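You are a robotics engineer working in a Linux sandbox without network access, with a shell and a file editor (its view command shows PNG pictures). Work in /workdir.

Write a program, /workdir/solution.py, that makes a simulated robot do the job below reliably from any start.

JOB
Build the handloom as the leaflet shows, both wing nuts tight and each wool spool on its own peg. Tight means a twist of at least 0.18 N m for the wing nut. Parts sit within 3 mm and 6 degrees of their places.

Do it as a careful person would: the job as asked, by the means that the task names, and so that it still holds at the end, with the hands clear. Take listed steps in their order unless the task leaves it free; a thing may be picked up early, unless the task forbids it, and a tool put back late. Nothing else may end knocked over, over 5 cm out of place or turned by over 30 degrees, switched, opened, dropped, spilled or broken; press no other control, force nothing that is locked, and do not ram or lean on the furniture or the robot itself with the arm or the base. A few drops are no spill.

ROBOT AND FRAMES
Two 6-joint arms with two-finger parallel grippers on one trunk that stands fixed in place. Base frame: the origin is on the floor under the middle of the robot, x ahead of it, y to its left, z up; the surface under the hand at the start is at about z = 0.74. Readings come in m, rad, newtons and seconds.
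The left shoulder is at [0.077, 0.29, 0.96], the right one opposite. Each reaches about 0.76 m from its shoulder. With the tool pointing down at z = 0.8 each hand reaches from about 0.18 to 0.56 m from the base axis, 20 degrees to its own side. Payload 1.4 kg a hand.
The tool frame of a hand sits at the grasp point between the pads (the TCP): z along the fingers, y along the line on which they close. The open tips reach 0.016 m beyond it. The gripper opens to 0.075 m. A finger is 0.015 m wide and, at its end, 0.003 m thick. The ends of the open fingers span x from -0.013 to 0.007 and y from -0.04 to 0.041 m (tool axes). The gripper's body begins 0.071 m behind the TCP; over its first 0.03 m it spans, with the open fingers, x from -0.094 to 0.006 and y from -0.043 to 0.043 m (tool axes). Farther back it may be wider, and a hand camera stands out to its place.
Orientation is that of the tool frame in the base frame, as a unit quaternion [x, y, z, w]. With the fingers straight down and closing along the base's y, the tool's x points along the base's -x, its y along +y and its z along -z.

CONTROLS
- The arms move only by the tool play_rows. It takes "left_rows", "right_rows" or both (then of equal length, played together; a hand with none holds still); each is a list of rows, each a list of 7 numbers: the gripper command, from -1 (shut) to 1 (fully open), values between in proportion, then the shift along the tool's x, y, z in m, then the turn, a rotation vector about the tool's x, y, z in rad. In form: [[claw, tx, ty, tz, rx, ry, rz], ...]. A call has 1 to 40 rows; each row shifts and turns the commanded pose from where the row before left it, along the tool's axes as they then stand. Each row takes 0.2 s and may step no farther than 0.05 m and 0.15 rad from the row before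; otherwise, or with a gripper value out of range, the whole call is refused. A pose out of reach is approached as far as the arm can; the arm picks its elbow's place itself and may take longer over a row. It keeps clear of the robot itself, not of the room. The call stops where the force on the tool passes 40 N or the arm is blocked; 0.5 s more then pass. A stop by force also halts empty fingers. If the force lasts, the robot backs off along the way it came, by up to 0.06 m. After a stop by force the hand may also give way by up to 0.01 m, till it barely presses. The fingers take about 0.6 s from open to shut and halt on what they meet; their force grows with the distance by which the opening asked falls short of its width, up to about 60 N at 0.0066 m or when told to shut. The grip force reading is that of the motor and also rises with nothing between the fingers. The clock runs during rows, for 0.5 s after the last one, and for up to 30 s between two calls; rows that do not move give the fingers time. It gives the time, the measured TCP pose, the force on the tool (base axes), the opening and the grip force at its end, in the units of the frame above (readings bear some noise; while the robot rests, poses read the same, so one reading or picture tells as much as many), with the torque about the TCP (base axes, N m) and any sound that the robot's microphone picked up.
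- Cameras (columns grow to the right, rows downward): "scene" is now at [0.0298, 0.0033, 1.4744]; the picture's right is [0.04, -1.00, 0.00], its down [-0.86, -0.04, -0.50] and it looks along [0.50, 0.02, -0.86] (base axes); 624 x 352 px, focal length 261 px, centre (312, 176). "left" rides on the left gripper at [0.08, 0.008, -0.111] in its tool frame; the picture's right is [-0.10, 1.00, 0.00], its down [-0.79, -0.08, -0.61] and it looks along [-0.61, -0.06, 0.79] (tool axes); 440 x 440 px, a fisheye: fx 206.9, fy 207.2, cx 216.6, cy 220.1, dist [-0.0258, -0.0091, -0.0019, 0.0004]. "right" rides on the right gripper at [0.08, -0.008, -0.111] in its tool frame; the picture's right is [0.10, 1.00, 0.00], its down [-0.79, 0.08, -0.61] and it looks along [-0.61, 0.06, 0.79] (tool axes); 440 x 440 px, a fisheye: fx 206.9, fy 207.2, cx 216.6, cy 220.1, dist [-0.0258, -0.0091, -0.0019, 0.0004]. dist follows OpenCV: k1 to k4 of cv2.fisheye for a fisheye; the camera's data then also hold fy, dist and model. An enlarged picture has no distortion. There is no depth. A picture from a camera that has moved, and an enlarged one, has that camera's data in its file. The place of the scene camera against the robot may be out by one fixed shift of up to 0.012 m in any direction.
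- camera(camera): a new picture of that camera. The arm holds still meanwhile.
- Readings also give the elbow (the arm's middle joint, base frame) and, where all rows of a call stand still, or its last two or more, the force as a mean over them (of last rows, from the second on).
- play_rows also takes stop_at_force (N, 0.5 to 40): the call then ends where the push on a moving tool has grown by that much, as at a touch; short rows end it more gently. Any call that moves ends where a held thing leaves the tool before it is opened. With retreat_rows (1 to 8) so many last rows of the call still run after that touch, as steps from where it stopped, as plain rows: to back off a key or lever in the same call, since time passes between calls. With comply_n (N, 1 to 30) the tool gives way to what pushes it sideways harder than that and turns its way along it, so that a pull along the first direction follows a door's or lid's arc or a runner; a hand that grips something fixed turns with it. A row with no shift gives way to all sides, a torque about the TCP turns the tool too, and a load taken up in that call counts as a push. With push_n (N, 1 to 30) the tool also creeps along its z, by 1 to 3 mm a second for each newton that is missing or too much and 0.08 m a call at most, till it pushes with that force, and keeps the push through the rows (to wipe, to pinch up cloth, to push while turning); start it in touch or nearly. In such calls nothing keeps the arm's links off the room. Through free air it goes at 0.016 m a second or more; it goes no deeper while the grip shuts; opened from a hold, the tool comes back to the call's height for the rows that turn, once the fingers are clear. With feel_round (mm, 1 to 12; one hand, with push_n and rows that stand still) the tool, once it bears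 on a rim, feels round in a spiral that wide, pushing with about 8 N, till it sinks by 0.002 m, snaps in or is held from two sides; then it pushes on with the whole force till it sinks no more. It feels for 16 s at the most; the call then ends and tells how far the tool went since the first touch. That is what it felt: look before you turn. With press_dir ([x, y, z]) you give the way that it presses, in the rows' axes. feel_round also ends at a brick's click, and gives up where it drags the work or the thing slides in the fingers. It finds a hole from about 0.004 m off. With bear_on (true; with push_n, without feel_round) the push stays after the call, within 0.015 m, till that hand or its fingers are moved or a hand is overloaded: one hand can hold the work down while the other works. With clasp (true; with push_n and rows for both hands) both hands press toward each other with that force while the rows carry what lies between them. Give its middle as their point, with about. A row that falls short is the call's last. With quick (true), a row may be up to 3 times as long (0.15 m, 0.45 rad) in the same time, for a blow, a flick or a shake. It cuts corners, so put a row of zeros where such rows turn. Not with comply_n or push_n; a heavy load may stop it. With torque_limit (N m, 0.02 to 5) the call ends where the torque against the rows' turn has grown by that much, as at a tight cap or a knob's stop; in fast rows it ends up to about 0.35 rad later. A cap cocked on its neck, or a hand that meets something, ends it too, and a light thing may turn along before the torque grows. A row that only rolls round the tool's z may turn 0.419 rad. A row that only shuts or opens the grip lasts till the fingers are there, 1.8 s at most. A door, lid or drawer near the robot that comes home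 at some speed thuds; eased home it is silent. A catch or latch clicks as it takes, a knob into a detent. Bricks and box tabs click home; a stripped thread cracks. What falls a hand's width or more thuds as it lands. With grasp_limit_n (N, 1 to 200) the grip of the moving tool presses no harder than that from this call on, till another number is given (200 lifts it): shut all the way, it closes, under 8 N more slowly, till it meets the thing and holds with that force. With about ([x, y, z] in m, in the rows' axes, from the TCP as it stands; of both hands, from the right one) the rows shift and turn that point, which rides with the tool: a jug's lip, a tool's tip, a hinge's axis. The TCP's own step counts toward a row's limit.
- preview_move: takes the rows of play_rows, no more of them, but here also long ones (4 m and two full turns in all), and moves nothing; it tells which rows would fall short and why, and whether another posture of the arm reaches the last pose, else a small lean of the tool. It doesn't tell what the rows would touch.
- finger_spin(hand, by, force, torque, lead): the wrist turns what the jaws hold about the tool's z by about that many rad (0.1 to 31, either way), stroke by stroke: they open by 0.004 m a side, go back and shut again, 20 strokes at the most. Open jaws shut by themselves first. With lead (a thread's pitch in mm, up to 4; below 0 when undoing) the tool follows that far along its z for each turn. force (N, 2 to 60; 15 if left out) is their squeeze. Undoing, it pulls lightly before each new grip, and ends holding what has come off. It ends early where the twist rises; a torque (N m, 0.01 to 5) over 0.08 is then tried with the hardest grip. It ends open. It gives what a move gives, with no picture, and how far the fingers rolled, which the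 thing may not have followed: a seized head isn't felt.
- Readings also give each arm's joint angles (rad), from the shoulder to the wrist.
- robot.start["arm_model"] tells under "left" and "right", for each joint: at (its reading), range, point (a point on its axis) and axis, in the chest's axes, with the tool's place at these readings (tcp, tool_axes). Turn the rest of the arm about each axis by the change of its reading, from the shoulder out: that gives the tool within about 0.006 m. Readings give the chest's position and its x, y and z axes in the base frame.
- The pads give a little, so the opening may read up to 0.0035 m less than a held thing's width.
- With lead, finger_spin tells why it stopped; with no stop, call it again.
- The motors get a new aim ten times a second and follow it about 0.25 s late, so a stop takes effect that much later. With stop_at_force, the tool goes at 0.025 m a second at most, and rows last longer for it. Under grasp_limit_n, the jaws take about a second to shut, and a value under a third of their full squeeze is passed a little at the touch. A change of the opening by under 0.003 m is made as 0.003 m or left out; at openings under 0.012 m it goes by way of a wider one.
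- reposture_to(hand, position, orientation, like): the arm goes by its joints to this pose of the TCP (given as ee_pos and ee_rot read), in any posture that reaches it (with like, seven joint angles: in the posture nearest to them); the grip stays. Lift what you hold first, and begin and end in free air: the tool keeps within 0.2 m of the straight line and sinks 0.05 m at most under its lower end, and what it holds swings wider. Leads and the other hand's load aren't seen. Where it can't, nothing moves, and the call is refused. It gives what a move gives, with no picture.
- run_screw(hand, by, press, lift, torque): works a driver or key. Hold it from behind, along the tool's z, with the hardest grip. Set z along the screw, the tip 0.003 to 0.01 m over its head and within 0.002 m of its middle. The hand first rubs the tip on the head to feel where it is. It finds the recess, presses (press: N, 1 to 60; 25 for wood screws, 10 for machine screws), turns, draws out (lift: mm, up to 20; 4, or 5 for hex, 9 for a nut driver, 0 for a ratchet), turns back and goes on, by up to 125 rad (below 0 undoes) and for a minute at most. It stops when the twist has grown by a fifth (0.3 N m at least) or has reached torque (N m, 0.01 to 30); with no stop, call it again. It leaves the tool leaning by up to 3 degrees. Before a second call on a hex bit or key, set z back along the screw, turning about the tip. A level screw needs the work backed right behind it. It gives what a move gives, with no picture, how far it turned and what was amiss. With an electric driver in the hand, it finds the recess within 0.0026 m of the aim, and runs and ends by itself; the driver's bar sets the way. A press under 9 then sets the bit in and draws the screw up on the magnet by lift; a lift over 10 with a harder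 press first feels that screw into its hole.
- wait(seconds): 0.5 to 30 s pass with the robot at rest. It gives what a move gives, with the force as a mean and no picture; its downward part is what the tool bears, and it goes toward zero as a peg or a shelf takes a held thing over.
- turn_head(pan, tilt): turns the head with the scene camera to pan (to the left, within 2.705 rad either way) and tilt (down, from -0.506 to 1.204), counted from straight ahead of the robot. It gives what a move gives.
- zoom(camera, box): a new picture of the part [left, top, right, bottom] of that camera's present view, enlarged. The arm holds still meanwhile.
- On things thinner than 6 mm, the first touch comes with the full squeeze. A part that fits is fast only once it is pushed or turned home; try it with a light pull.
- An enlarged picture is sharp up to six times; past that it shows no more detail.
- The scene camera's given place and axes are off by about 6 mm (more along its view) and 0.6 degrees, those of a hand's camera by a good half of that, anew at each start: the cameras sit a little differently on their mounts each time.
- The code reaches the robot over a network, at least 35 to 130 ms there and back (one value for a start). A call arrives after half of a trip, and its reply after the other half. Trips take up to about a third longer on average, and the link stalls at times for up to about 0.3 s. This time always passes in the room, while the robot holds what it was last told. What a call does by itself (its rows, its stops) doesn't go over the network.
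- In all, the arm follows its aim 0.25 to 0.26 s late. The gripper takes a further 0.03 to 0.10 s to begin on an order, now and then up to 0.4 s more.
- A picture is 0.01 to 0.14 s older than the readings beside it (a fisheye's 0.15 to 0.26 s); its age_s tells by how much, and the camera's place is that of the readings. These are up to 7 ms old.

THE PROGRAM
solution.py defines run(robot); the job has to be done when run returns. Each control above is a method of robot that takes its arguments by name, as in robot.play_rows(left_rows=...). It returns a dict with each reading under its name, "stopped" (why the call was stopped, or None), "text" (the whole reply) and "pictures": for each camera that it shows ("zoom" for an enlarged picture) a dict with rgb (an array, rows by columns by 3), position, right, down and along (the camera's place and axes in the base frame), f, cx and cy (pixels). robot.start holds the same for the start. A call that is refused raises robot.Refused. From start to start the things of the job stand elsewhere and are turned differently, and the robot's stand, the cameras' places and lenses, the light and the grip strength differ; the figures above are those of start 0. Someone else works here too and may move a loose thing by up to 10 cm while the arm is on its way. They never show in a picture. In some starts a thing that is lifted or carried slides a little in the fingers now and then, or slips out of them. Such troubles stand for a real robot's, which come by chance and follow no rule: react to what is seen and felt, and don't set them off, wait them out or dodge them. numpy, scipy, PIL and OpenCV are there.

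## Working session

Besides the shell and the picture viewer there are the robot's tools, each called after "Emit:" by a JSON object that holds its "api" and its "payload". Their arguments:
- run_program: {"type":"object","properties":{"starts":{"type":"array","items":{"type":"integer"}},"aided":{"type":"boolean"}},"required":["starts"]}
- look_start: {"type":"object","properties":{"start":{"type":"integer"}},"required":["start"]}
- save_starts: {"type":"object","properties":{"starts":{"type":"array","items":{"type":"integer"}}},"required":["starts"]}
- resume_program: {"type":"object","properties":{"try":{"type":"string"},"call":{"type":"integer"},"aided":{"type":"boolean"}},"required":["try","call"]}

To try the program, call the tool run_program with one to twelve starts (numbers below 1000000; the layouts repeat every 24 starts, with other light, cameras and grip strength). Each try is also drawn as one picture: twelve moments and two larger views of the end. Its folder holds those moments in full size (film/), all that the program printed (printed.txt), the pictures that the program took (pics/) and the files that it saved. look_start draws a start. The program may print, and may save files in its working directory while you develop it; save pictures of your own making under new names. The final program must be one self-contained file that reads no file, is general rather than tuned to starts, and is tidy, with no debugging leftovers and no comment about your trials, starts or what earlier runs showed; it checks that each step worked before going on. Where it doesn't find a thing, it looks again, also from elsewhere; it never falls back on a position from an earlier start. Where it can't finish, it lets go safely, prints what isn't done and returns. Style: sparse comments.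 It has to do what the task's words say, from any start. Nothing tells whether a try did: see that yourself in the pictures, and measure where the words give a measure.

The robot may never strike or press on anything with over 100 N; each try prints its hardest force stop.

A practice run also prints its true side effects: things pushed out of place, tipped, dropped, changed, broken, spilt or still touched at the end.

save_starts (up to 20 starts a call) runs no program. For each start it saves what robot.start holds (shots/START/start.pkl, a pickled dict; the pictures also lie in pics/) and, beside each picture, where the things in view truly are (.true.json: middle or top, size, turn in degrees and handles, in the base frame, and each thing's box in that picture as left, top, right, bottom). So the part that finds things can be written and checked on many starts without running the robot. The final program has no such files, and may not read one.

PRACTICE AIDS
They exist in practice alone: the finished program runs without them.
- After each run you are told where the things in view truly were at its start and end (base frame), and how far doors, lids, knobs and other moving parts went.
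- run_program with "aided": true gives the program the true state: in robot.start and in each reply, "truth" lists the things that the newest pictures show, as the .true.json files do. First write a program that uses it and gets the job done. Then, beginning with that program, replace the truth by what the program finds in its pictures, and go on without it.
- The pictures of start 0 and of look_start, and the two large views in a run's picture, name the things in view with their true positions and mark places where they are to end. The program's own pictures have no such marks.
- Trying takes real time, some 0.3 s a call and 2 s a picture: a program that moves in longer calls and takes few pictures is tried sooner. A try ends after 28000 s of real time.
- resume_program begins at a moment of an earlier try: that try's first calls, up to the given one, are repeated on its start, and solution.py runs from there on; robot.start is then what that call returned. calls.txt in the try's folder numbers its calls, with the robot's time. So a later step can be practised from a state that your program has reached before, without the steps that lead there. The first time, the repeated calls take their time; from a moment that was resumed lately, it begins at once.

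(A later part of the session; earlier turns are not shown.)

```bash
cd /workdir && cat /tmp/loc2.py; echo ------; cat /tmp/b2.py; echo -----; cat /tmp/b3.py; echo ----; cat /tmp/ed.py; cat mk.sh
```

```text
exec(open('/tmp/loc.py').read().split("if __name__")[0])
def search2(view,node,stances,spots,cover,slack,family,most):
    rest = copy.copy(view)
    rest.maps = {slack: view.edge_map(slack) * (1 - cv2.dilate(cover, np.ones((3, 3))))}
    cells = np.unique(np.floor(spots[:, :2] / 0.16), axis=0, return_inverse=True)[1].ravel()
    found = []
    for group in (spots[cells == k] for k in np.unique(cells)):
        steps = group - group.mean(0)
        for stance in stances:
            node.T = pose(group.mean(0)) @ stance
            score = sweep(rest, family, node, np.c_[steps, 0 * steps], family, slack=slack, most=most)
            found.append((score.max(), pose(group[score.argmax()]) @ stance))
    return sorted(found, key=lambda f: -f[0])[:8]
def make(fine,twice,fam=False):
    def locate(self, view, node, spots, turn, step, known):
        was, things = node.T, known + self.marks + self.parts
        family=[n for n in things if node in n.chain()]
        found = [(refine(view, node, things) + 0.1 if node.p.any() else 0, node.T)]
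        if found[0][0] < 0.77:
            cover=silhouette(view, known)
            c=search2(view, node, turned(EZ, span(turn, step) * DEG), spots, cover, 4,family if fam else [node],350 if fam else 110)
            if fine:
                c=c[:3]+search2(view,node,turned(EZ,yaw_of(c[0][1])+span(4,1)*DEG),patch(c[0][1][:3,3],.012,.012,.0015),cover,2,family,350)[:3]
            for _, node.T in c:
                if twice: refine(view,node,things)
                found.append((refine(view, node, things), node.T))
        sure, T = max(found, key=lambda f: f[0])
        node.T = T if sure > 0.3 and norm(between(was, T) * [1, 1, 1, 0, 0, 0.15]) > 4 * MM else was
    return locate
Scene.note=lambda *a:None
V={'old':make(0,0),'twice':make(0,1),'fine':make(1,0),'fam':make(0,0,1)};res={k:[] for k in V}
for name,n,kind,job,v in cases(sorted(glob.glob('/workdir/runs/043_start*'))[int(sys.argv[1])::2]):
    k=sum(bool(p.slot) for p in job.parts)
    if k<7: continue
    things=job.hands()+job.marks+job.parts;was=job.base.T
    if refine(v,job.base,things)<0.75:
        make(1,1)(job,v,job.base,patch(was[:3,3],.02,.02,.004),12,3,job.hands()+[job.tray]);print(name,n,'reset %.2f'%refine(v,job.base,things),between(was,job.base.T)[[0,1,5]]*[1e3,1e3,57])
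    for key,f in V.items():
        rng=np.random.default_rng(n);res[key]+=[trial(job,v,kind,rng,f) for _ in range(2)]
for key in V:
    out=np.array(res[key]);print(key,len(out),'bad',(out[:,1]>2.5).sum(),(out[:,1]>4).sum(),'time %.2f'%out[:,2].mean())
------
from dev import *
def sview(f,job):
    rgb,fo,c,T,tr=pickle.load(open(f,'rb'));v=object.__new__(View);v.rgb=rgb.astype(np.float32);v.f,v.c,v.dist,v.maps=fo,c,None,{};v.size=np.array(rgb.shape[1::-1]);v.eye=Node('e',T,parent=job.head);return v,tr
for d in ['038_start34','038_start42']:
    d='/workdir/runs/'+d;f=sorted(glob.glob(d+'/o/*_s.pkl'))[0]
    old=ck(sorted(glob.glob(d+'/ck*.pkl'),key=lambda s:int(s.split('ck')[-1][:-4]))[0])
    job=Scene();job.head=old.head;v,tr=sview(f,job);ROBOT[0].truth=tr
    t0=time.time();job.update(v,[Node("stand", np.eye(4), STAND)]);print(len(job.parts),'%.0f s'%(time.time()-t0))
    job.update(v,[Node("stand", np.eye(4), STAND)])
-----
from dev import *
def sview(f,job):
    rgb,fo,c,T,tr=pickle.load(open(f,'rb'));v=object.__new__(View);v.rgb=rgb.astype(np.float32);v.f,v.c,v.dist,v.maps=fo,c,None,{};v.size=np.array(rgb.shape[1::-1]);v.eye=Node('e',T,parent=job.head);return v,tr
d='/workdir/runs/043_start49'
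print(sorted(int(s.split('ck')[-1][:-4]) for s in glob.glob(d+'/ck*.pkl')))
job=ck(d+'/ck959.pkl');v,tr=sview(d+'/o/0959_s.pkl',job)
node=job.base;was=node.T;known=job.hands()+[job.tray];things=known+job.marks+job.parts
print('inplace',refine(v,node,things),between(was,node.T)*[1e3,1e3,1e3,57,57,57])
middle = apply(job.tray.T, [-0.075, 0, FLOOR - TABLE])
for sc,T in search(v,node,turned(EZ,span(42,3)*DEG),patch(middle,.11,.11,.004),silhouette(v,known),4):
    node.T=T;a=between(was,node.T)*[1e3,1e3,1e3,57,57,57];r=refine(v,node,things);b=between(was,node.T)*[1e3,1e3,1e3,57,57,57];r2=refine(v,node,things)
    print('%.2f'%sc,a[[0,1,5]],'%.2f'%r,b[[0,1,5]],'%.2f'%r2,(between(was,node.T)*[1e3,1e3,1e3,57,57,57])[[0,1,5]])
----
def sub(path,a,b):
    path='/workdir/src/'+path if '/' not in path else path
    s=open(path).read(); assert s.count(a)==1,(path,s.count(a),a); open(path,'w').write(s.replace(a,b))
#!/bin/bash
# mk.sh experiment.py: solution.py = src + hooks + experiment;  mk.sh: the release build
cd /workdir
if [ -n "$1" ]; then cat src/*.py hook.py $1 > solution.py; else cat src/*.py | grep -vE '^ *(self|Scene)\.note\(|# dev$' > solution.py; fi
python3 -m py_compile solution.py && wc -l solution.py
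```

```bash
cd /workdir && cat src/c_vision.py
```

```text
# ---------------------------------------------------------------- pictures and model fitting

class Node:
    """A frame in the world model; it may carry a shape and ride on another node."""

    def __init__(self, name, T, shape=None, parent=None):
        self.name, self.shape, self.parent = name, shape, parent
        self.T, self.points, self.match = T, 0.0, 0.0

    @property
    def T(self):
        return self.local if self.parent is None else self.parent.T @ self.local

    @T.setter
    def T(self, T):
        self.local = T if self.parent is None else inv(self.parent.T) @ T

    def ride(self, parent):
        T = self.T
        self.parent = parent
        self.T = T

    def chain(self):
        return [self] + (self.parent.chain() if self.parent else [])

    @property
    def p(self):
        return self.T[:3, 3]


def camera_pose(pic):
    axes = np.c_[pic["right"], pic["down"], pic["along"]]
    return pose(pic["position"], Rotation.from_matrix(axes).as_matrix())


class View:
    """A picture, taken from the node `eye`."""

    def __init__(self, pic, eye):
        self.eye = eye
        self.rgb = np.asarray(pic["rgb"], np.float32)
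        self.f = np.array([pic["f"], pic.get("fy", pic["f"])])
        self.c = np.array([pic["cx"], pic["cy"]]) - 0.5
        self.dist = pic.get("dist")
        self.size = np.array(self.rgb.shape[1::-1])
        self.maps = {}

    def project(self, P):
        C = apply(inv(self.eye.T), P)
        if self.dist is None:
            return C[..., :2] / np.maximum(C[..., 2:], 1e-3) * self.f + self.c
        r = np.linalg.norm(C[..., :2], axis=-1, keepdims=True) + 1e-12
        a = np.arctan2(r, C[..., 2:])
        a2 = np.minimum(a, 1.3) ** 2
        return C[..., :2] / r * a * np.polyval(np.r_[self.dist[::-1], 1], a2) * self.f + self.c

    def slope(self, P):
        """Pixels and their derivative by the points' places."""
        uv = self.project(P)
        return uv, np.stack([self.project(P + e * 1e-5) - uv for e in np.eye(3)], -1) * 1e5

    def ray(self, uv):
        xy = (np.asarray(uv, float) - self.c) / self.f
        if self.dist is not None:
            r = np.linalg.norm(xy, axis=-1, keepdims=True) + 1e-12
            a = r
            for _ in range(6):
                a = r / np.polyval(np.r_[self.dist[::-1], 1], a * a)
            xy = xy / r * np.tan(a)
        return np.concatenate([xy, np.ones_like(xy[..., :1])], -1) @ self.eye.T[:3, :3].T

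    def on_level(self, uv, z):
        d = self.ray(uv)
        return self.eye.p + d * (z - self.eye.p[2]) / d[..., 2:]

    def inside(self, uv, margin=4):
        ok = ((uv > margin) & (uv < self.size - 1 - margin)).all(-1)
        if self.dist is not None:
            ok &= np.linalg.norm(uv - self.size / 2, axis=-1) < self.size[0] / 2 - 6 - margin
        return ok

    def sample(self, uv, image=None):
        uv = np.asarray(uv, np.float32)
        flat = uv.reshape(-1, 2)
        rows = np.resize(flat, ((len(flat) + 999) // 1000, 1000, 2))
        out = cv2.remap(self.rgb if image is None else image, rows, None, cv2.INTER_LINEAR,
                        borderMode=cv2.BORDER_REPLICATE)
        return out.reshape(len(rows) * 1000, -1)[:len(flat)].reshape(uv.shape[:-1] + (-1,))

    def edge_map(self, slack):
        """Edge strength for eight directions, spread over `slack` pixels."""
        if slack not in self.maps:
            img = cv2.GaussianBlur(self.rgb, (0, 0), 0.9)
            level = img.mean(2) + 40
            gx, gy = (cv2.Sobel(img, cv2.CV_32F, a, 1 - a) / 8 for a in (1, 0))
            disc = cv2.getStructuringElement(cv2.MORPH_ELLIPSE, (2 * slack + 1,) * 2)
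            layers = []
            for a in np.arange(8) * np.pi / 8:
                c, s = np.float32(np.cos(a)), np.float32(np.sin(a))
                g = np.linalg.norm(gx * c + gy * s, axis=2) - 1.5 * np.linalg.norm(gy * c - gx * s, axis=2)
                g = np.tanh(np.maximum(g / level - 0.015, 0) / 0.08)
                layers.append(cv2.GaussianBlur(cv2.dilate(g, disc), (0, 0), 0.5 * slack + 0.5))
            self.maps[slack] = np.array(layers)
        return self.maps[slack]


def overhead(views, low, high):
    """The views redrawn as one that looks straight down from their place, at 1 mm a pixel between two corners."""
    eye = views[0].eye
    rows, columns = np.rint((np.array(high) - low) / MM).astype(int)
    cy, cx = (high - eye.p[:2]) / MM
    down = Node("overhead", pose(eye.p, -np.eye(3)[[1, 0, 2]]), parent=eye)
    top = View({"rgb": np.zeros((rows, columns, 3)), "f": (eye.p[2] - FLOOR) / MM, "cx": cx, "cy": cy}, down)
    P = top.on_level(np.stack(np.meshgrid(np.arange(columns), np.arange(rows)), -1), FLOOR)
    top.rgb = views[0].sample(views[0].project(P))
    for view in views[1:]:
        uv = view.project(P)
        inside = view.inside(uv, 1)
        top.rgb[inside] = view.sample(uv[inside])
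    return top


def silhouette(view, nodes):
    mask = np.zeros(view.rgb.shape[:2], np.uint8)
    for node in nodes:
        for solid in node.shape.solids:
            uv = view.project(apply(node.T, solid)).clip(-5000, 5000)
            cv2.fillConvexPoly(mask, cv2.convexHull(np.rint(uv).astype(np.int32)), 1)
    return mask


def outline(view, nodes, blockers=(), spacing=4.0):
    """The visible edge points of nodes: per node, local points, tangents and weights."""
    out = []
    eye = view.eye.p
    backs = {node: inv(node.T) for node in (*nodes, *blockers)}
    blockers = [n for n in blockers if n.shape.distance(apply(backs[n], [eye])) > n.shape.grow + 3 * MM]
    for node in nodes:
        s, T = node.shape, node.T
        sight = apply(backs[node], eye) - s.P
        sight /= np.linalg.norm(sight, axis=1, keepdims=True)
        f1, f2 = (sight * s.N1).sum(1), (sight * s.N2).sum(1)
        contour = (f1 * f2 < 0) & ~s.hollow
        i = np.flatnonzero(contour | ((s.sharp | s.rim) & (np.minimum(f1, f2) > 0.05)))
        uv = view.project(apply(T, s.P[i]))
        length = np.linalg.norm(view.project(apply(T, s.P[i] + s.T[i])) - uv, axis=1)
        i = i[view.inside(uv) & (s.rank[i] < length / spacing)]
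        P = apply(T, s.P[i] + np.where(s.rim[i, None], 1e-3, 3e-4) * (s.N1[i] + s.N2[i] + sight[i]))
        for other in {node, *blockers}:
            if len(i):
                back = backs[other]
                seen = ~other.shape.hides(apply(back, eye), apply(back, P), other.shape.grow * (other is not node))
                i, P = i[seen], P[seen]
        if len(i):
            out.append((node, s.P[i], s.T[i], np.where(contour[i] | s.rim[i], 1.0, 0.5)))
    return out


def image_edges(view, P, T):
    uv, J = view.slope(P)
    t = np.einsum("nij,nj->ni", J, T)
    t /= np.linalg.norm(t, axis=1, keepdims=True) + 1e-12
    return uv, J, t, t[:, ::-1] * [-1, 1]


def nearest_edge(view, uv, t, n, reach):
    """Offset along n, in pixels, of the best edge within reach, and how clear it is."""
    s = np.arange(-int(reach) - 3, int(reach) + 4)
    at = uv[:, None, None] + s[:, None, None] * n[:, None, None] + np.array([-1.5, 0, 1.5])[:, None] * t[:, None, None]
    line = view.sample(at).mean(2)
    g = np.linalg.norm(line[:, 2:] - line[:, :-2], axis=2) / 2
    lo, mid, hi = g[:, :-2], g[:, 1:-1], g[:, 2:]
    clear = np.tanh(np.maximum(mid / (line[:, 2:-2].mean(2) + 40) - 0.015, 0) / 0.1)
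    at = s[2:-2] + 0.5 * (hi - lo) / np.maximum(2 * mid - lo - hi, 1e-6)
    merit = ((mid >= lo) & (mid > hi)) * clear * np.exp(-0.5 * np.minimum(abs(at) / (0.7 * reach), 9) ** 2)
    pick = np.arange(len(uv)), merit.argmax(1)
    found = merit[pick] > 0.03
    return np.where(found, at[pick], 0), found * clear[pick]


def spread(xy, z, tilt, yaw):
    """Standard deviations of a pose: mm and degrees."""
    return np.array([xy * MM, xy * MM, z * MM, tilt * DEG, tilt * DEG, yaw * DEG])


def fit(views, nodes, free, blockers=(), reaches=(5, 3, 2, 1.5), trust=None):
    """Move the `free` nodes (node: deviations, or a 6 x k basis) till the nodes' edges lie on the pictures'.

    Each node gets the number of its visible edge points and the share that match. Gives the free nodes' covariances.
    """
    order = sorted(free, key=lambda n: len(n.chain()))
    basis = [np.diag(free[n]) if np.ndim(free[n]) == 1 else free[n] for n in order]
    ends = np.cumsum([0] + [b.shape[1] for b in basis])
    x = np.zeros(ends[-1])
    H = np.eye(len(x))
    for node in nodes:
        node.points = node.match = 0.0
    for turn, reach in enumerate(reaches):
        if turn in (0, 2):
            seen = [(v, *o) for v in views for o in outline(v, nodes, blockers)]
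        if not seen:
            break
        rows, gaps, weights, owners = [], [], [], []
        for view, node, P, T, w in seen:
            P = apply(node.T, P)
            uv, J, t, n = image_edges(view, P, T @ node.T[:3, :3].T)
            gap, clear = nearest_edge(view, uv, t, n, reach)
            g = np.einsum("ni,nij->nj", n, J)
            A = np.zeros((len(P), len(x)))
            for k, other in enumerate(order):
                sign = (other in node.chain()) - (other in view.eye.chain())
                if sign:
                    A[:, ends[k]:ends[k + 1]] = sign * np.c_[g, np.cross(P - other.p, g)] @ basis[k]
            floor = (trust or {}).get(node, 0.15 * MM) * np.linalg.norm(g, axis=1)
            rows.append(A)
            gaps.append(gap)
            weights.append(w * clear / (0.4 ** 2 + floor ** 2) / 3)
            owners.append((node, w, clear, np.maximum(1.2, 2.5 * floor)))
        A, gap, w = np.vstack(rows), np.concatenate(gaps), np.concatenate(weights)
        dx = np.zeros_like(x)
        for scale in (reach, reach, 0.6 * reach, 0.4 * reach, 0.4 * reach):
            ww = w / (1 + ((gap - A @ dx) / scale) ** 2) ** 2
            H = A.T @ (A * ww[:, None]) + np.eye(len(x))
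            dx = np.linalg.solve(H, A.T @ (ww * gap) - x)
        x += dx
        for k, node in enumerate(order):
            node.T = moved(node.T, basis[k] @ dx[ends[k]:ends[k + 1]])
        sums = {}
        left = np.split(abs(gap - A @ dx), np.cumsum([len(g) for g in gaps])[:-1])
        for (node, w, clear, near), r in zip(owners, left):
            sums[node] = sums.get(node, 0) + np.array([w.sum(), w[(r < near) & (clear > 0.15)].sum()])
        for node, (points, good) in sums.items():
            node.points, node.match = points, good / points
    cov = np.linalg.inv(H)
    return {node: b @ cov[i:j, i:j] @ b.T for node, b, i, j in zip(order, basis, ends, ends[1:])}


def agreement(nodes):
    return sum(n.points * n.match for n in nodes) / (sum(n.points for n in nodes) + 10)


def freedom(frame, node, sizes):
    """A basis for the node's motion along and about the axes of a frame, in mm and degrees."""
    R, arm = frame[:3, :3], node.p - frame[:3, 3]
    return np.block([[R * MM, -skew(arm) @ R * DEG], [0 * R, R * DEG]]) * sizes


def sweep(view, nodes, mover, steps, blockers=(), slack=2, about=None, most=350):
    """Try the steps (n x 6) on `mover`, about a point; score how well the nodes' edges meet the picture's."""
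    seen = outline(view, nodes, blockers)
    if not seen:
        return np.zeros(len(steps))
    P = np.vstack([apply(node.T, P) for node, P, _, _ in seen])
    T = np.vstack([T @ node.T[:3, :3].T for node, _, T, _ in seen])
    w = np.concatenate([o[3] for o in seen])
    pick = np.unique(np.linspace(0, len(P) - 1, most).astype(int))
    P, T, w = P[pick], T[pick], w[pick]
    uv, J, _, n = image_edges(view, P, T)
    arm = P - (mover.p if about is None else about)
    J = np.concatenate([J, np.cross(arm[:, None], J)], 2) * (-1 if mover in view.eye.chain() else 1)
    at = np.rint(uv + (steps @ J.reshape(-1, 6).T).reshape(len(steps), -1, 2)).astype(int).clip(0, view.size - 1)
    layer = np.rint(np.arctan2(n[:, 1], n[:, 0]) * 8 / np.pi).astype(int) % 8
    return view.edge_map(slack)[layer, at[..., 1], at[..., 0]] @ w / w.sum()


def grid(*axes):
    return np.stack(np.meshgrid(*axes, indexing="ij"), -1).reshape(-1, len(axes))


def span(half, step):
    n = int(round(half / step))
    return np.arange(-n, n + 1) * step


def hunt(views, node, poses, frame, tries, blockers, toll=0.004):
    """Try a node at some poses, each with small steps along and about a frame's axes (mm, degrees); keep the best."""
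    found = []
    for node.T in poses:
        steps = tries @ freedom(frame, node, 1).T
        score = np.mean([sweep(v, [node], node, steps, blockers, 3 if v.dist is None else 1) for v in views], 0)
        score -= toll * np.linalg.norm(tries, axis=1)
        found.append((score.max(), moved(node.T, steps[score.argmax()])))
    node.T = max(found, key=lambda f: f[0])[1]
```

```bash
cd /workdir && cat src/i_job.py
```

```text
# ---------------------------------------------------------------- taking and setting parts

NUDGES = np.array([(0, 0, 0), (0, 0, 0), (1, 0, 0), (-1, 0, 0), (0, 1, 0), (0, -1, 0)]) * MM
LIFT, DETOUR = 0.04, 6.0


def surrounds(spots):
    """The regions to enlarge round some spots: one for all, unless they lie far apart."""
    spots = spots if np.ptp(spots, axis=0).max() > 0.1 else spots.mean(0)[None]
    return [p + box(-15, 15, -15, 15, -15, 20) * MM for p in spots]


class Handler(Cell):
    def costs(self, arm, part, grasps, places, height):
        return rate(arm, grasps, places, height, self.obstacles(part))

    def fitting(self, arm, part, grasps, slot):
        """Costs and ways out, by seat and grasp, of fitting a part; a pinch on a thin edge is too weak for that."""
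        cost, way = self.costs(arm, part, grasps.squared(), self.base.T @ slot.seats, slot.top)
        return np.where(grasps.width < THIN, np.inf, cost), way

    def rests(self, part, lay):
        """Poses on the tray or beside it, well clear of everything, where a part can be set down for a new grasp."""
        spots = patch([0, 0, 0], 0.12, 0.48, 0.04)
        spots[:, 2] = (FLOOR - TABLE) * (abs(spots[:, 1]) < 0.37)
        spots, others = apply(self.tray.T, spots), [n for n in self.marks + self.parts if n is not part]
        room = np.min([n.shape.distance(apply(inv(n.T), spots + 0.007 * EZ)) for n in others], 0)
        sides = [], []
        for spot in spots[np.argsort(np.hypot(*(spots - self.base.p)[:, :2].T) - 4 * np.minimum(room, 0.08))]:
            found = sides[int(spot[1] > self.base.p[1])]
            if len(found) < 100:
                places = pose(spot) @ yaws(12) @ lay.T
                spare = clearances([(part.shape, places, 0.015 * lay.falls)], others, 0.02).min((1, 2))
                found += list(places[spare > 0.008])
        return np.reshape(sides[0] + sides[1], (-1, 4, 4))

    def handiest(self, arm, grasps, cost, T):
        """The few cheapest grasps that keep the hand off the table when the part lies on it in the pose T."""
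        tools = pose((0.5, 0, TABLE)) @ T @ grasps.T
        rows = np.flatnonzero(np.isfinite(cost) & (tools[:, 2, 2] < -0.2) & (abs(tools[:, 2, 1]) < 0.75))
        if len(rows):
            spare = clearances(arm.hand_pieces(tools[rows], grasps.gap[rows]), [self.table], 0.002).min((1, 2))
            rows = rows[spare > 1.2 * MM]
        return rows[np.argsort(cost[rows])[:8]]

    def onward(self, part, slot, lay):
        """The places where a part can be laid so, and the cost of taking it on from each to its slot."""
        places, grasps = self.rests(part, lay), part.kind.grasps if lay.upright else part.kind.rescue
        total = np.full(len(places), np.inf)
        for arm in self.arms if len(places) else ():
            put = self.fitting(arm, part, grasps, slot)[0].min(0) + grasps.cost
            best = self.handiest(arm, grasps, put, lay.T @ lay.fall)
            for turn in yaws(2 if lay.falls and len(part.kind.same) > 1 else 1) if len(best) else ():
                take = self.costs(arm, part, grasps.only(best), places @ lay.fall @ turn, LIFT)[0]
                total = np.minimum(total, (take + put[best]).min(1))
        return places, np.minimum(total, 4 * DETOUR)

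    def plan(self, slot, parts):
        """The best way to take one of some parts, in a grasp that can fit it or else set it down; or None."""
        kind, plans, takes, onward = slot.kind, [(np.inf, None)], [], {}

        def best():
            return min(plans, key=lambda plan: plan[0])

        def add(put, arm, part, grasps, take, way):
            turn, i = np.unravel_index((take + put).argmin(), take.shape)
            plans.append((take[turn, i] + put[i], (arm, part, kind.same[turn], grasps.only(i), way[turn, i])))

        for grasps, part, arm in itertools.product(kind.families + [kind.rescue], parts, self.arms):
            suited = grasps and part.fallen() == (grasps is kind.rescue)
            if suited and (grasps is kind.grasps or best()[0] > grasps.cost.min() + 2):
                take, way = self.costs(arm, part, grasps, part.T @ kind.same, LIFT)
                take = take + grasps.cost + self.rng.uniform(0, min(slot.setbacks, 3), take.shape)
                rows = np.flatnonzero(np.isfinite(take.min(0)))
                if len(rows):
                    takes.append((arm, part, grasps.only(rows), take[:, rows], way[:, rows]))
                    add(self.fitting(arm, part, grasps.only(rows), slot)[0].min(0), *takes[-1])
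        for lay in kind.lays:
            for arm, part, grasps, take, way in takes:
                rows = self.handiest(arm, grasps.squared(), take.min(0), lay.T)
                if len(rows) and best()[0] > take[:, rows].min() + DETOUR:
                    places, then = onward[part, lay] = onward.get((part, lay)) or self.onward(part, slot, lay)
                    if len(places):
                        put = self.costs(arm, part, grasps.only(rows).squared(), places, LIFT)[0] + then[:, None]
                        add(put.min(0) + DETOUR - 2, arm, part, grasps.only(rows), take[:, rows], way[:, rows])
            if best()[1]:
                break
        self.cost = best()[0]  # dev
        return best()[1]

    def slot_for(self, part):
        return next(slot for slot in self.slots if slot.suits(part) and not slot.part)

    def clear_way(self, slot, parts):
        """A plan to take up the thing that keeps the hands from some parts."""
        near = sorted(self.loose(), key=lambda other: min(norm(other.p - part.p) for part in parts))
        for other in [other for other in near if other not in parts][:4]:
            self.parts.remove(other)
            freed = self.plan(slot, parts)
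            self.parts.append(other)
            if freed:
                return self.plan(self.slot_for(other), [other])

    def fetch(self, slot):
        """Take up a part for a slot; one that is on its way into it is not drawn out again."""
        parts = [slot.part] if slot.part else list(filter(slot.suits, self.parts))
        offsets = [self.offset(part, self.nearest_seat(part, slot), slot.keys) for part in parts]
        begun = [part for part, (side, above) in zip(parts, offsets)
                 if side < 0.012 and -0.012 < above < slot.gates[-1, 0] - 2.5 * MM]
        plan = self.plan(slot, begun or parts) or self.clear_way(slot, begun or parts)
        if not plan:
            raise Setback("no way to bring the %s" % slot.name)
        arm, part, turn, grasp, way = plan
        part.T = part.T @ turn
        self.note("plan", slot.name, arm.side, "%.1f" % self.cost, part.name, part.p, apply(grasp.T, PAD), grasp.T[:3, 2], "skew %.0f" % (norm(between(grasp.T, grasp.square)[3:]) / DEG), way)
        self.take(arm, part, grasp, way)
        if part.slot:
            part.slot = slot.part = None
        if part in begun:
            arm.bound = slot
        else:
            arm.glide(raised(arm.tool.T, LIFT), 0.004)
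            self.look(arm, [part.corners()])

    def steer(self, arm, where, back, keys, close, look):
        """Approach and look till the key points, which ride with the tool, are where they would be at where()."""
        held_up = 0
        for allowance in np.array([0, 0, 0, 1, 2, 3, 3]) * MM:
            arm.approach(where(), back)
            look()
            miss = apply(where(), keys()) - apply(arm.tool.T, keys())
            self.note("  steer", miss[np.linalg.norm(miss, axis=1).argmax()])
            held_up = held_up + 1 if miss[:, 2].max() < -3.5 * MM else 0
            if held_up > 2:
                break
            if np.linalg.norm(miss * [1, 1, 0.35], axis=1).max() < close + allowance:
                return
        raise Setback("the %s hand does not come to its place" % arm.side)

    def take(self, arm, part, grasp, way):
        def at(distance):
            return backed(part.T @ grasp.T, way, distance)

        def look():
            self.look(arm, [apply(at(0), box(-20, 20, -30, 30, 0, 20) * MM)], None if part.slot else part)
            if self.stale:
                raise Setback("something has been moved")
            if clearances(arm.hand_pieces(at(0)[None], grasp.gap)[:2], self.obstacles(part), MM).min() < -1.5 * MM:
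                raise Setback("no room for the fingers at the %s" % part.name)

        self.travel(arm, at(BACK_OFF), grasp.gap)
        look()
        back = (at(0.014) - at(0))[:3, 3]
        self.steer(arm, lambda: at(0.022), back, lambda: [PAD], 2.5 * MM, look)
        self.steer(arm, lambda: at(0), back, lambda: [PAD], 1.3 * MM, look)
        arm.jaws(0, rows=3, grasp_limit_n=25 if part.kind.name == "spool" or grasp.width < THIN else 200)
        self.note("gap", arm.gap, grasp.width)
        if not max(0.75 * grasp.width - 2 * MM, EMPTY) < arm.gap < 1.1 * grasp.width + 4 * MM:
            raise Setback("the %s is not in the fingers" % part.name)
        part.ride(arm.tool)
        slid = pose(-PAD) @ part.local @ grasp.T @ pose(PAD)
        squared = pose(slid[:3, 3] * [1, 0, 1] + PAD, rot(rotvec(slid[:3, :3]) * EY))
        part.local = squared @ pose(-PAD) @ inv(grasp.square)
        arm.held, arm.anchor, arm.width, arm.source, part.points = part, part.local, grasp.width, arm.tool.T, 100

    def lower(self, arm, seat, slot=None):
        """Bring the held part straight down to a pose in the base's frame, lining it up at each of a slot's gates."""
        part, keys = arm.held, slot.keys if slot else arm.held.shape.middle[None]

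        def at(height, nudge=NUDGES[0]):
            return pose(nudge + height * EZ) @ self.base.T @ seat @ inv(part.local)

        def look():
            self.look(arm, surrounds(apply(part.T, keys)))
            if slot and part.doubted:
                raise Setback("the %s has shifted in the fingers" % part.name)
            return self.offset(part, seat, keys)[1]

        if not arm.bound:
            self.travel(arm, at(slot.top if slot else 0.03))
        above = look()
        for height, close in slot.gates if slot and not arm.bound else ():
            for nudge in NUDGES * min(part.refusals, 2):
                self.steer(arm, lambda: at(height + 0.004, nudge), 0.014 * EZ, lambda: apply(part.local, keys),
                           close, look)
                arm.glide(at(max(height - 0.007, -0.003), nudge), 0.002)
                above = look()
                self.note("gate", height, above)
                if above < max(height - 2.5 * MM, 1.5 * MM):
                    break
            else:
                raise Setback("the %s does not go on" % part.name)
        arm.bound, stalls = slot, 0
        sliding, extra = slot and part.kind.name == "rod", 0.0
        while stalls < 3 and above > (3.5 if sliding else 1.2) * MM:
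            if stalls and above > 6 * MM:
                arm.glide(at(above + 3 * MM), 0.003)
            arm.glide(at(above - 0.03 if above > 0.04 else -0.003 - 0.005 * stalls), 0.003)
            before, above = above, look()
            self.note("down", above)
            stalls += above > before - 0.012 or above < 0.01
            if before - 0.7 * MM < above < 4 * MM:
                break
        for turn in range(4 if sliding else 0):
            miss = (seat - inv(self.base.T) @ part.T)[1, 3]
            self.note("slide", miss)
            if abs(miss) < 0.8 * MM:
                break
            extra += 0.6 * np.clip(miss, -3 * MM, 3 * MM) * (turn > 0)
            arm.glide(at(1.5 * MM, extra * self.base.T[:3, 1]), 0.003)
            look()

    def let_go(self, arm):
        """Open the fingers; a part that was going into a slot counts as fitted till it is checked."""
        part, slot, arm.held, arm.bound = arm.held, arm.bound, None, None
        part.ride(None)
        part.doubted, self.handled = bool(slot), True
        if slot:
            self.seat(part, slot)
        arm.unclamp(arm.gap + SPARE + 2 * MM)

    def in_hand(self, arm):
        return Grasps(arm.held.shape, inv(arm.held.local)[None], np.array([arm.width]), np.zeros(1))

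    def put_back(self, arm):
        """Let the held part go just over where it was taken, and leave it to be found anew."""
        part = arm.held
        self.travel(arm, raised(arm.source, LIFT))
        arm.glide(raised(arm.source, 4 * MM), 0.003)
        self.let_go(arm)
        self.lose(part)

    def set_down(self, arm):
        """Leave the held part on the tray, as nearly upright as this grasp allows, to be taken in a better one."""
        part, grasp = arm.held, self.in_hand(arm)
        for lay in part.kind.lays:
            handy = len(self.handiest(arm, grasp, grasp.cost, lay.T))
            places, onward = self.onward(part, self.slot_for(part), lay) if handy else ((), ())
            if len(places):
                cost, way = self.costs(arm, part, grasp, places, LIFT)
                if np.isfinite(cost.min()):
                    break
        else:
            self.put_back(arm)
            raise Setback("no place to set the %s down" % part.name)
        best = (cost[:, 0] + onward).argmin()
        self.note("set down", places[best, :3, 3], "tip %.0f cost %.1f %.1f" % (tilt_of(lay.T) / DEG, cost[best, 0], onward[best]))
        self.lower(arm, inv(self.base.T) @ places[best])
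        self.let_go(arm)
        part.T, part.refusals = moved(places[best], between(places[best], part.T) * [1, 1, 0, 0, 0, 1]) @ lay.fall, 0
        arm.glide(backed(arm.tool.T, way[best, 0], BACK_OFF), 0.006)
        self.look(arm, [part.corners()], part)

    def deliver(self, arm, slot):
        """Fit the held part, or set it down if this grasp does not serve."""
        part = arm.held
        cost, way = (x[:, 0] for x in self.fitting(arm, part, self.in_hand(arm), slot))
        turns = np.cumprod([np.roll(cost, k) < 3 for k in range(1, 9)], 0).sum(0) * (slot.kind.name == "nut")
        best = (cost - 0.3 * turns).argmin()
        self.note("deliver", "%.1f" % cost[best], turns[best])
        if not arm.bound and (cost[best] > 2 * DETOUR or part.refusals > 2):
            return self.set_down(arm)
        part.refusals, slot.begun = part.refusals + 1, True
        if arm.bound:
            turns[best] = 0
        self.lower(arm, self.nearest_seat(part, slot) if arm.bound else slot.seats[best], slot)
        if turns[best]:
            self.swing(arm, part, arm.tool.T, np.arange(1, 3 * turns[best] + 1) * 5 * DEG, 3 * MM)
        self.let_go(arm)
        arm.glide(backed(arm.tool.T, way[best], BACK_OFF), 0.006)
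        if part.kind.name != "rod":  # which this hand sees end on
            self.inspect(arm, part)

    def swing(self, arm, nut, start, angles, press):
        """Turn the tool clockwise about a nut's axis, through angles from a pose."""
        arm.follow(arm.postures(raised(turned(EZ, -angles, nut.p) @ start, -press)))

    def inspect(self, arm, part, wary=False):
        """Check that a fitted part is in its seat; one that is not counts as loose again, or as lost."""
        seat, slot = part.local.copy(), part.slot
        foci = surrounds(apply(part.T, slot.keys)) if part.kind.name == "rod" else [part.corners()]
        try:
            self.look(arm, foci, part, spread(1, 1, 1.5, 3), wary)
        except Missing:
            self.lose(part)
            raise
        part.doubted = False
        if part.kind.name == "rod":
            seat[1, 3] = part.local[1, 3]
        if part.kind.name == "nut":
            seat = pose(np.r_[seat[:2, 3], part.local[2, 3]], yaw=yaw_of(part.local))
        off = between(seat, part.local)
        if part.kind.name == "nut":
            off[2] = seat[2, 3] - np.clip(seat[2, 3], NUT_SEAT, slot.seats[0, 2, 3])
        self.note("inspect", off[:3], (off[3:] / DEG).round(1).tolist(), "%.2f %d" % (part.match, part.points), part.local[1, 3])
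        if norm(off[:3]) > SLACK or norm(off[3:5]) > 5.5 * DEG:
            part.ride(None)
            part.slot = slot.part = None
            raise Setback("the %s is not in its seat" % slot.name)
        part.local = seat

    def bring_camera(self, slot, part):
        """Take a hand's camera to a place, another after each setback, from which it sees a part; gives the arm."""
        for arm in self.arms[::1 if part.middle()[1] > 0 else -1]:
            places = self.lookouts(arm, part.middle(), 0.22, part)
            if len(places):
                self.travel(arm, places[slot.setbacks % len(places)])
                return arm
        raise Setback("no camera can be brought to the %s" % slot.name)

    def try_seat(self, slot):
        """See whether a part that cannot be found or fetched is in its slot after all."""
        part, known = Part(slot.kind, self.base.T @ slot.seats[0]), self.parts
        if slot.kind.name == "spool":
            part.name, part.colour = slot.name, np.array(WOOL[slot.name.split()[0]])
        arm = self.bring_camera(slot, part)
        self.parts = [other for other in known if not slot.suits(other)] + [part]
        self.seat(part, slot)
        self.stale = part.doubted = True
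        try:
            self.inspect(arm, part)
        except Missing:
            self.parts = known
            raise
```

```bash
cd /workdir && cat src/j_job.py; cat hook.py
```

```text
# ---------------------------------------------------------------- the wing nuts, and the job as a whole

NUT_GRIPS = np.array([grip((0, 0, 12), 0, lean) for lean in (10, 20, 30, 40, 50, 60)])
NUT_GAP, NOTCH = 0.056, 5 * DEG
SNUG, FIRM, TIGHT = 0.13, 0.22, 0.33  # N m, with room for the error of the reading


def turns_to_go(nut):
    return (nut.local[2, 3] - NUT_SEAT) / PITCH


class Job(Handler):
    @property
    def troubles(self):
        """What a step may fail with: a check, a refused call, or a fit or plan with nothing to go on."""
        return Setback, self.robot.Refused, ValueError, IndexError, StopIteration

    def wrench(self, nut):
        """By arm, heading and lean: what a notch of a stroke on the nut is worth there, and the way in."""
        grips = Grasps(nut.shape, NUT_GRIPS, np.full(len(NUT_GRIPS), NUT_GAP - SPARE), None)
        cost, way = np.swapaxes([self.costs(arm, nut, grips, pose(nut.p) @ yaws(72), MM) for arm in self.arms], 0, 1)
        if not np.isfinite(cost.min()):
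            raise Setback("no hand can turn the nut")
        return 1 - (cost - np.sort(cost.min((0, 2)))[8]).clip(-0.3, None) / 1.2, way

    def next_stroke(self, nut, worth, last, snug):
        """Arm, lean, first heading and notches of the best stroke; a snug nut is gripped by its wing tips."""
        strokes = []
        for quarter in (1, 3) if snug else range(4):
            heading = yaw_of(nut.T) + quarter * np.pi / 2
            gain = np.cumsum(worth[:, (round(heading / NOTCH) - np.arange(38)) % 72], 1)[:, 2:]
            if snug:
                gain = np.minimum(gain, 8) + 0.01 * gain
            if last:
                gain[last[0], :, last[1]] += 5 - 4 * snug
            side, notches, lean = np.unravel_index(gain.argmax(), gain.shape)
            strokes.append((gain.max(), side, lean, heading, notches + 2))
        if np.isfinite(max(strokes)[0]):
            return max(strokes)[1:]
        if not snug:
            raise Setback("no hand can turn the nut")
        return self.next_stroke(nut, worth, last, False)

    def surround(self, arm, nut, grasp, way, swing, wary):
        """Bring the open fingers round a nut on its stud: by a swing about it if one is given, else from outside."""
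        def at(distance):
            return backed(pose(nut.p) @ grasp, way, distance)

        def look(wary=False):
            self.look(arm, [nut.corners()], nut, spread(0.3, 0.7, 0.1, 4), wary)
            axis = apply(self.base.T, nut.slot.seats[0, :3, 3])
            nut.T = pose(np.r_[axis[:2], nut.p[2]], yaw=yaw_of(nut.T))

        if swing is None:
            self.travel(arm, at(BACK_OFF), NUT_GAP)
        else:
            arm.arrive(arm.postures(turned(EZ, np.linspace(-swing, 0, int(abs(swing) / 0.1) + 2), nut.p) @ at(0)))
        look(wary)
        miss = between(at(0) @ pose(PAD), arm.tool.T @ pose(PAD))
        self.note("  round", miss[:3], "%.0f" % (miss[5] / DEG))
        if norm(miss[:3]) > 2.5 * MM:
            back = (at(0.014) - at(0))[:3, 3]
            if swing is None:
                self.steer(arm, lambda: at(0.022), back, lambda: [PAD], 2.5 * MM, look)
            self.steer(arm, lambda: at(0), back, lambda: [PAD], 2 * MM, look)

    def stroke(self, arm, nut, notches, snug):
        """Grip the nut and turn it, in short steps near the beam; gives the greatest twist and whether it stalled."""
        arm.jaws(0, rows=3, grasp_limit_n=200)
        if arm.gap < 10 * MM:
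            raise Setback("the nut is not in the fingers")
        to_go, start, gap, idle = turns_to_go(nut), arm.tool.T, arm.gap, nut.idle_twists[arm.side]
        done, twists, stalled = 0, [0.0], False
        while done < notches and not stalled:
            more = min(notches - done, notches if to_go > 2 else 1 if snug else 2)
            # Bearing down starts the thread, and at the end keeps the loom from turning along.
            press = 6 * MM if snug else 3 * MM * (to_go > 5.5)
            self.swing(arm, nut, start, (done + np.arange(1, more + 1)) * NOTCH, press)
            done += more
            twists.append(arm.twist - np.median(idle))
            if len(idle) < 12 and to_go > 2 and twists[-1] < TIGHT:
                idle.append(arm.twist)
            snug = snug or twists[-1] > SNUG
            stalled = twists[-1] > TIGHT or min(twists[-4:]) > SNUG or 0.03 < arm.gap < gap - 0.5 * MM
        turn = between(start, arm.tool.T)[5]
        nut.T = raised(turned(EZ, turn, nut.p) @ nut.T, turn / (2 * np.pi) * PITCH)
        self.note("stroke", arm.side, "n %d turn %.0f to go %.1f gap %.1f %.1f idle %.2f" % (notches, turn / DEG, to_go, gap * 1e3, arm.gap * 1e3, np.median(idle)), np.round(twists[1:], 2).tolist())
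        arm.unclamp(NUT_GAP)
        return max(twists), stalled

    def screw(self, nut):
        """Turn a nut down its stud till it is tight; with the first, halt once on the way to check the rod."""
        worth, ways = self.wrench(nut)
        halt = turns_to_go(nut) > 2.5 and not any(part.tight for part in self.parts)
        arm = last = None
        snug, tight, stalls = False, False, []
        for _ in range(90):
            side, lean, heading, notches = self.next_stroke(nut, worth, last, snug)
            swing = None
            if last == (side, lean):
                now = yaw_of(arm.tool.T @ inv(NUT_GRIPS[lean]))
                swing = (heading - now + 0.5) % (2 * np.pi) - 0.5
                passed = np.rint(np.linspace(now, now + swing, 72) / NOTCH).astype(int)[2:] % 72
                if worth[side, passed, lean].min() < -3:
                    swing = None
            arm, last = self.arms[side], (side, lean)
            way = ways[side, round(heading / NOTCH) % 72, lean]
            self.surround(arm, nut, pose(yaw=heading) @ NUT_GRIPS[lean], way, swing, snug)
            across = abs(wrap(heading - yaw_of(nut.T), np.pi))
            self.note("  heading %.0f lean %d across %.0f" % (heading / DEG, lean, across / DEG))
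            if 15 * DEG < across < 82 * DEG:
                continue
            twist, stalled = self.stroke(arm, nut, notches, snug)
            to_go = turns_to_go(nut)
            snug = snug or (to_go < 1.6 and twist > SNUG)
            stalls = stalls + [twist] if stalled else []
            tight = twist > TIGHT or sum(t > FIRM for t in stalls) > 1
            if len(stalls) > 3 or (tight and to_go < 0.8) or (halt and to_go < 1.4 and not stalled):
                break
        self.withdraw(arm)
        self.inspect(arm, nut, True)
        nut.tight = tight and turns_to_go(nut) < 1.6
        self.doubt_rod()
        if nut.tight:
            print("the %s is tight; twist read: %.2f N m" % (nut.slot.name, max(stalls)))
        elif not (halt and turns_to_go(nut) < 2.5):
            raise Setback("the nut does not come tight")

    def doubt_rod(self):
        slot = next(slot for slot in self.slots if slot.kind.name == "rod")
        if any(part.tight for part in self.parts):
            slot.seats[:, 1, 3] = 0
        if slot.part:
            self.seat(slot.part, slot)
            slot.part.doubted, slot.shifts = True, 0

    def recover(self):
        """After a setback: see what the hands still hold, draw them out and go over the table again."""
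        for arm in self.arms:
            if arm.held:
                arm.jaws(0)
            if arm.held and arm.gap < EMPTY:
                self.lose(arm.held)
                arm.held = arm.bound = None
            if arm.bound:
                self.let_go(arm)
            elif not arm.held and arm.claw == -1 and arm.gap > EMPTY:
                arm.unclamp(arm.gap + SPARE)
        self.survey()

    def work_on(self, slot):
        """Take the next step towards filling a slot."""
        def at_hand():
            return any(map(slot.suits, self.parts))

        holder = next((arm for arm in self.arms if arm.held), None)
        if holder and slot.suits(holder.held) and not slot.part:
            self.deliver(holder, slot)
        elif holder:
            self.set_down(holder)
        elif slot.part and slot.part.doubted:
            self.inspect(self.bring_camera(slot, slot.part), slot.part)
        elif slot.part and slot.kind.name == "nut":
            self.screw(slot.part)
        elif slot.part:
            slot.shifts += 1
            self.fetch(slot)
        elif slot.begun and slot.setbacks % 3 == 2:
            self.try_seat(slot)
        elif at_hand():
            self.fetch(slot)
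        else:
            self.survey()
            if not at_hand():
                self.scout(at_hand)
            if not at_hand():
                raise Setback("the %s is not to be found" % slot.name)

    def prepare(self):
        for arm in self.arms:
            with contextlib.suppress(self.robot.Refused):
                arm.go_home()
        self.robot.turn_head(pan=0.0, tilt=1.04)

    def undone(self):
        return [slot for slot in self.slots if not slot.done()]

    def build(self):
        """Work through the leaflet's steps, and go over the finished loom once more."""
        for _ in range(200):
            slots = self.undone() or self.slots[-1:]
            slot = min(slots, key=lambda s: s.setbacks // 4) if slots[0].kind.name == "spool" else slots[0]
            untried = [arm for arm in self.arms if not arm.toured]
            try:
                self.note("step", slot.name)
                if self.stale or (slot.done() and self.handled):
                    self.recover()
                elif slot.done():
                    return
                elif untried:
                    self.tour(untried[-1])
                else:
                    self.work_on(slot)
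            except self.troubles as why:
                self.note("SETBACK", slot.name, why)
                print("setback with the %s: %s" % (slot.name, why))
                self.stale, slot.setbacks = True, slot.setbacks + 1
                if slot.setbacks > 14:
                    return

    def stand_down(self):
        """Leave nothing in the hands, and draw them clear."""
        for step, arm in itertools.product((self.set_down, self.put_back, self.park), self.arms):
            try:
                if arm.bound:
                    self.let_go(arm)
                if arm.held or step == self.park:
                    step(arm)
            except self.troubles as why:
                print("setback while standing down:", why)


def run(robot):
    job = Job(robot)
    job.prepare()
    job.build()
    job.stand_down()
    if job.undone():
        print("not done:", ", ".join(slot.name for slot in job.undone()))
    else:
        print("the loom is built")

# ======================= development hooks (never in the final file)
import pickle, time, traceback, os, sys
from PIL import Image
np.set_printoptions(precision=2,suppress=True,linewidth=200)
LOG=[None];OFF=np.zeros(3)
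def log(*a):
    if LOG[0] is None: LOG[0]=open('log.txt','w')
    print(ROBOT[0].calls,*[(x*1e3 if isinstance(x,(np.ndarray,np.floating)) else x) for x in a],file=LOG[0],flush=True)
ROBOT=[None]
class Proxy:
    def __init__(s,r,calls=0): s.r=r;s.start=r.start;s.Refused=r.Refused;s.calls=calls;s.truth=r.start.get('truth');s.last=None
    def __getattr__(s,k):
        if k.startswith('__'): raise AttributeError(k)
        def f(**kw):
            out=getattr(s.r,k)(**kw);s.calls+=1
            if out.get('truth'):
                s.truth=tr=out['truth']
                P=[t['centre'] for t in tr if 'post' in t['name']];R=[t['centre'] for t in tr if 'rod' in t['name']]
                if len(P)==2 and R and abs(R[0][2]-0.87)<0.006:
                    u=np.subtract(*sorted(P,key=lambda p:-p[1]));r=round(float((R[0]-np.mean(P,0))@u/norm(u))*1e3,1)
                    if r!=s.__dict__.get('rod'): s.rod=r;log('RODTRUE',r)
            if k not in('camera','zoom'): s.last=out
            if out.get('stopped'): log('STOPPED',k,out['stopped'])
            s.text=out['text']
            for line in out['text'].split('\n'):
                if any(w in line for w in('short','reach','could')): log('TEXT',line)
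                if any(w in line for w in('sound','heard','thud','click','crack')): log('SOUND',line)
            return out
        return f
def draw(view,nodes,blockers=(),scale=1.5,spacing=3):
    im=cv2.resize(view.rgb.astype(np.uint8),None,fx=scale,fy=scale,interpolation=cv2.INTER_CUBIC)
    for node,P,T,w in outline(view,nodes,blockers,spacing):
        uv=(view.project(apply(node.T,P))+0.5)*scale-0.5
        for (u,v),k in zip(uv,w): cv2.circle(im,(int(round(u*16)),int(round(v*16))),11,(0,255,0) if k==1 else (255,0,255),-1,cv2.LINE_AA,4)
    return im
def flat(o,memo):
    if isinstance(o,Proxy): return ('robot',)
    if isinstance(o,Shape):
        for k,v in SHAPES.items():
            if v is o: return ('shape',k)
    if isinstance(o,Kind): return ('kind',o.name)
    if isinstance(o,(Node,Cell,Chain,Slot,Shape,View)):
        if id(o) not in memo:
            memo[id(o)]=None;memo[id(o)]=(type(o).__name__,{k:flat(v,memo) for k,v in o.__dict__.items() if k not in('reply','rgb')})
        return ('obj',id(o))
    if isinstance(o,(list,tuple)): return ('list',[flat(x,memo) for x in o])
    if isinstance(o,dict): return ('dict',[(flat(k,memo),flat(v,memo)) for k,v in o.items()])
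    return ('val',o)
def unflat(root,memo):
    made={i:object.__new__(globals()[c]) for i,(c,_) in memo.items()}
    def u(x):
        t=x[0]
        return ROBOT[0] if t=='robot' else SHAPES[x[1]] if t=='shape' else KINDS[x[1]] if t=='kind' else made[x[1]] if t=='obj' else [u(y) for y in x[1]] if t=='list' else {u(a):u(b) for a,b in x[1]} if t=='dict' else x[1]
    for i,(c,d) in memo.items(): made[i].__dict__.update({k:u(v) for k,v in d.items()})
    return u(root)
def checkpoint(job,tag=''):
    memo={};root=flat(job,memo);pickle.dump((root,memo,ROBOT[0].calls),open('ck%d.pkl'%ROBOT[0].calls,'wb'));log('CHECKPOINT',tag)
def restore(path):
    root,memo,calls=pickle.load(open(path,'rb'));ROBOT[0].calls=calls;return unflat(root,memo)
def kind_of(n): return ([k for k in ('post','lower beam','top beam','bracket','rod','spool','nut') if k in n]+[None])[0]
def truth_pose(t):
    k=kind_of(t['name']);x,y,z=t['centre'];a=(t['yaw']+90)*DEG
    T=pose((x,y,z if k=='rod' else t['foot_top_z'][0]),yaw=a-(np.pi/2 if k=='nut' else 0))
    return T@pose((0.017,0,0)) if k=='bracket' else T
def truth_world(job,things):
    rod=[t for t in things if 'rod' in t['name']][0];b=np.array(rod['centre'])-[0.075,-0.3195,0.015]
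    job.tray.T=pose(b+[0.075,0,-0.006]);job.base.T=pose(b);job.leaflet.T=pose(b+[0.273,0,-0.006]);job.parts=[]
    for t in things:
        if kind_of(t['name']):
            p=Part(KINDS[kind_of(t['name'])],truth_pose(t));job.parts.append(p)
            if p.name=='spool': p.name=t['name'].replace(' wool','');p.colour=np.array(WOOL[p.name.split()[0]])
def truth_of(part):
    c=apply(part.T,part.shape.middle)-OFF;ts=[t for t in (ROBOT[0].truth or []) if kind_of(t['name'])==part.kind.name]
    if not ts: return 'no truth'
    t=min(ts,key=lambda t:norm(c-t['centre']));return 'est-true %s tilt %.1f/%s'%(((c-t['centre'])*1e3).round(1),tilt_of(part.T)/DEG,t['tilt'])
SAVE=dict(pics=True,raw=False)
_look=Cell.look
def dd(A,B):
    e=between(A,B);return str(np.r_[e[:3]*1e3,e[3:]/DEG].round(1))
def look(self,arm,foci=(),target=None,*a,**kw):
    t0=time.time();T0=arm.tool.T;got=[];old=arm.pictures;t1=target and target.T;h0=arm.held and arm.held.local;b0=self.base.T
    def pics(*f):
        v=old(*f);got.extend(v)
        if SAVE['raw']:
            del arm.pictures
            os.makedirs('raw',exist_ok=True);memo={};root=flat((self,arm,[{k:(x.astype(np.uint8) if k=='rgb' else x) for k,x in w.__dict__.items() if k!='maps'} for w in got],target),memo)
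            pickle.dump((root,memo),open('raw/%04d.pkl'%ROBOT[0].calls,'wb'))
        return v
    arm.pictures=pics
    oldw=self.watch;self.watch=lambda p:(got.append(Cell.watch(self,p)),got[-1])[1]
    try: return _look(self,arm,foci,target,*a,**kw)
    finally:
        self.__dict__.pop('watch',None)
        arm.__dict__.pop('pictures',None)
        if got:
            n=ROBOT[0].calls
            log('look',arm.side[0],'agree %.2f'%agreement(self.marks+self.parts),'tool',dd(T0,arm.tool.T),'base',(self.base.p-b0[:3,3])[:2],('%s %d/%.2f d%s'%(target.name,target.points,target.match,dd(t1,target.T))+truth_of(target)) if target else '',('held %d/%.2f d%s '%(arm.held.points,arm.held.match,dd(h0,arm.held.local))+truth_of(arm.held)) if arm.held else '',['%s %.2f'%(p.name,p.match) for p in self.parts+self.marks if p.points>25 and p.match<0.5] or '','%.1fs'%(time.time()-t0))
            if SAVE['pics']:
                os.makedirs('o',exist_ok=True)
                Image.fromarray(np.hstack([cv2.copyMakeBorder(i,0,660-i.shape[0],0,0,0) for i in [draw(v,self.marks+self.parts+arm.tips,self.blockers()) for v in got[-4:]]])).save('o/%04d.jpg'%n,quality=80)
Cell.look=look
_survey=Cell.survey
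def survey(self):
    v=_survey(self);os.makedirs('o',exist_ok=True)
    Image.fromarray(draw(v,self.marks+self.parts,self.marks+self.parts,scale=1)).save('o/%04d_s.jpg'%ROBOT[0].calls,quality=85)
    pickle.dump((v.rgb.astype(np.uint8),v.f,v.c,v.eye.T,ROBOT[0].truth),open('o/%04d_s.pkl'%ROBOT[0].calls,'wb'))
    ts=[t for t in ROBOT[0].truth or [] if 'base' in t['name']]
    if ts: OFF[:2]=(apply(self.base.T,self.base.shape.middle)-ts[0]['centre'])[:2];log('offset',OFF)
    return v
Cell.survey=survey
Scene.note=lambda self,*a:log(*a)
_work=Job.work_on
def work_on(self,slot):
    checkpoint(self,slot.name+' t=%.0f real=%.0f'%(ROBOT[0].last['time_s'] if ROBOT[0].last else 0,time.time()-T00));return _work(self,slot)
Job.work_on=work_on
T00=time.time()
_follow=Arm.follow
def follow(self,path,**kw):
    try: return _follow(self,path,**kw)
    finally:
        r=ROBOT[0].last
        log('  move',self.side[0],len(path),'miss',dd(self.tool_at(path[-1]),self.tool.T),'F',r.get(self.side+'_mean force',r[self.side+'_force']),'gap %.1f'%(self.gap*1e3))
Arm.follow=follow
def begin(robot,ck=None):
    ROBOT[0]=Proxy(robot)
    if ck: return restore(ck)
    job=Job(ROBOT[0]);job.prepare();return job
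def guarded(f):
    def run(robot):
        try: f(robot)
        except Exception as e:
            log(traceback.format_exc());print('EXC',repr(e))
    return run
_wo=Job.work_on
def work_on2(self,slot):
    if time.time()-T00>LIMIT_S[0]: raise RuntimeError('real time is up')
    return _wo(self,slot)
Job.work_on=work_on2;LIMIT_S=[5300]
```

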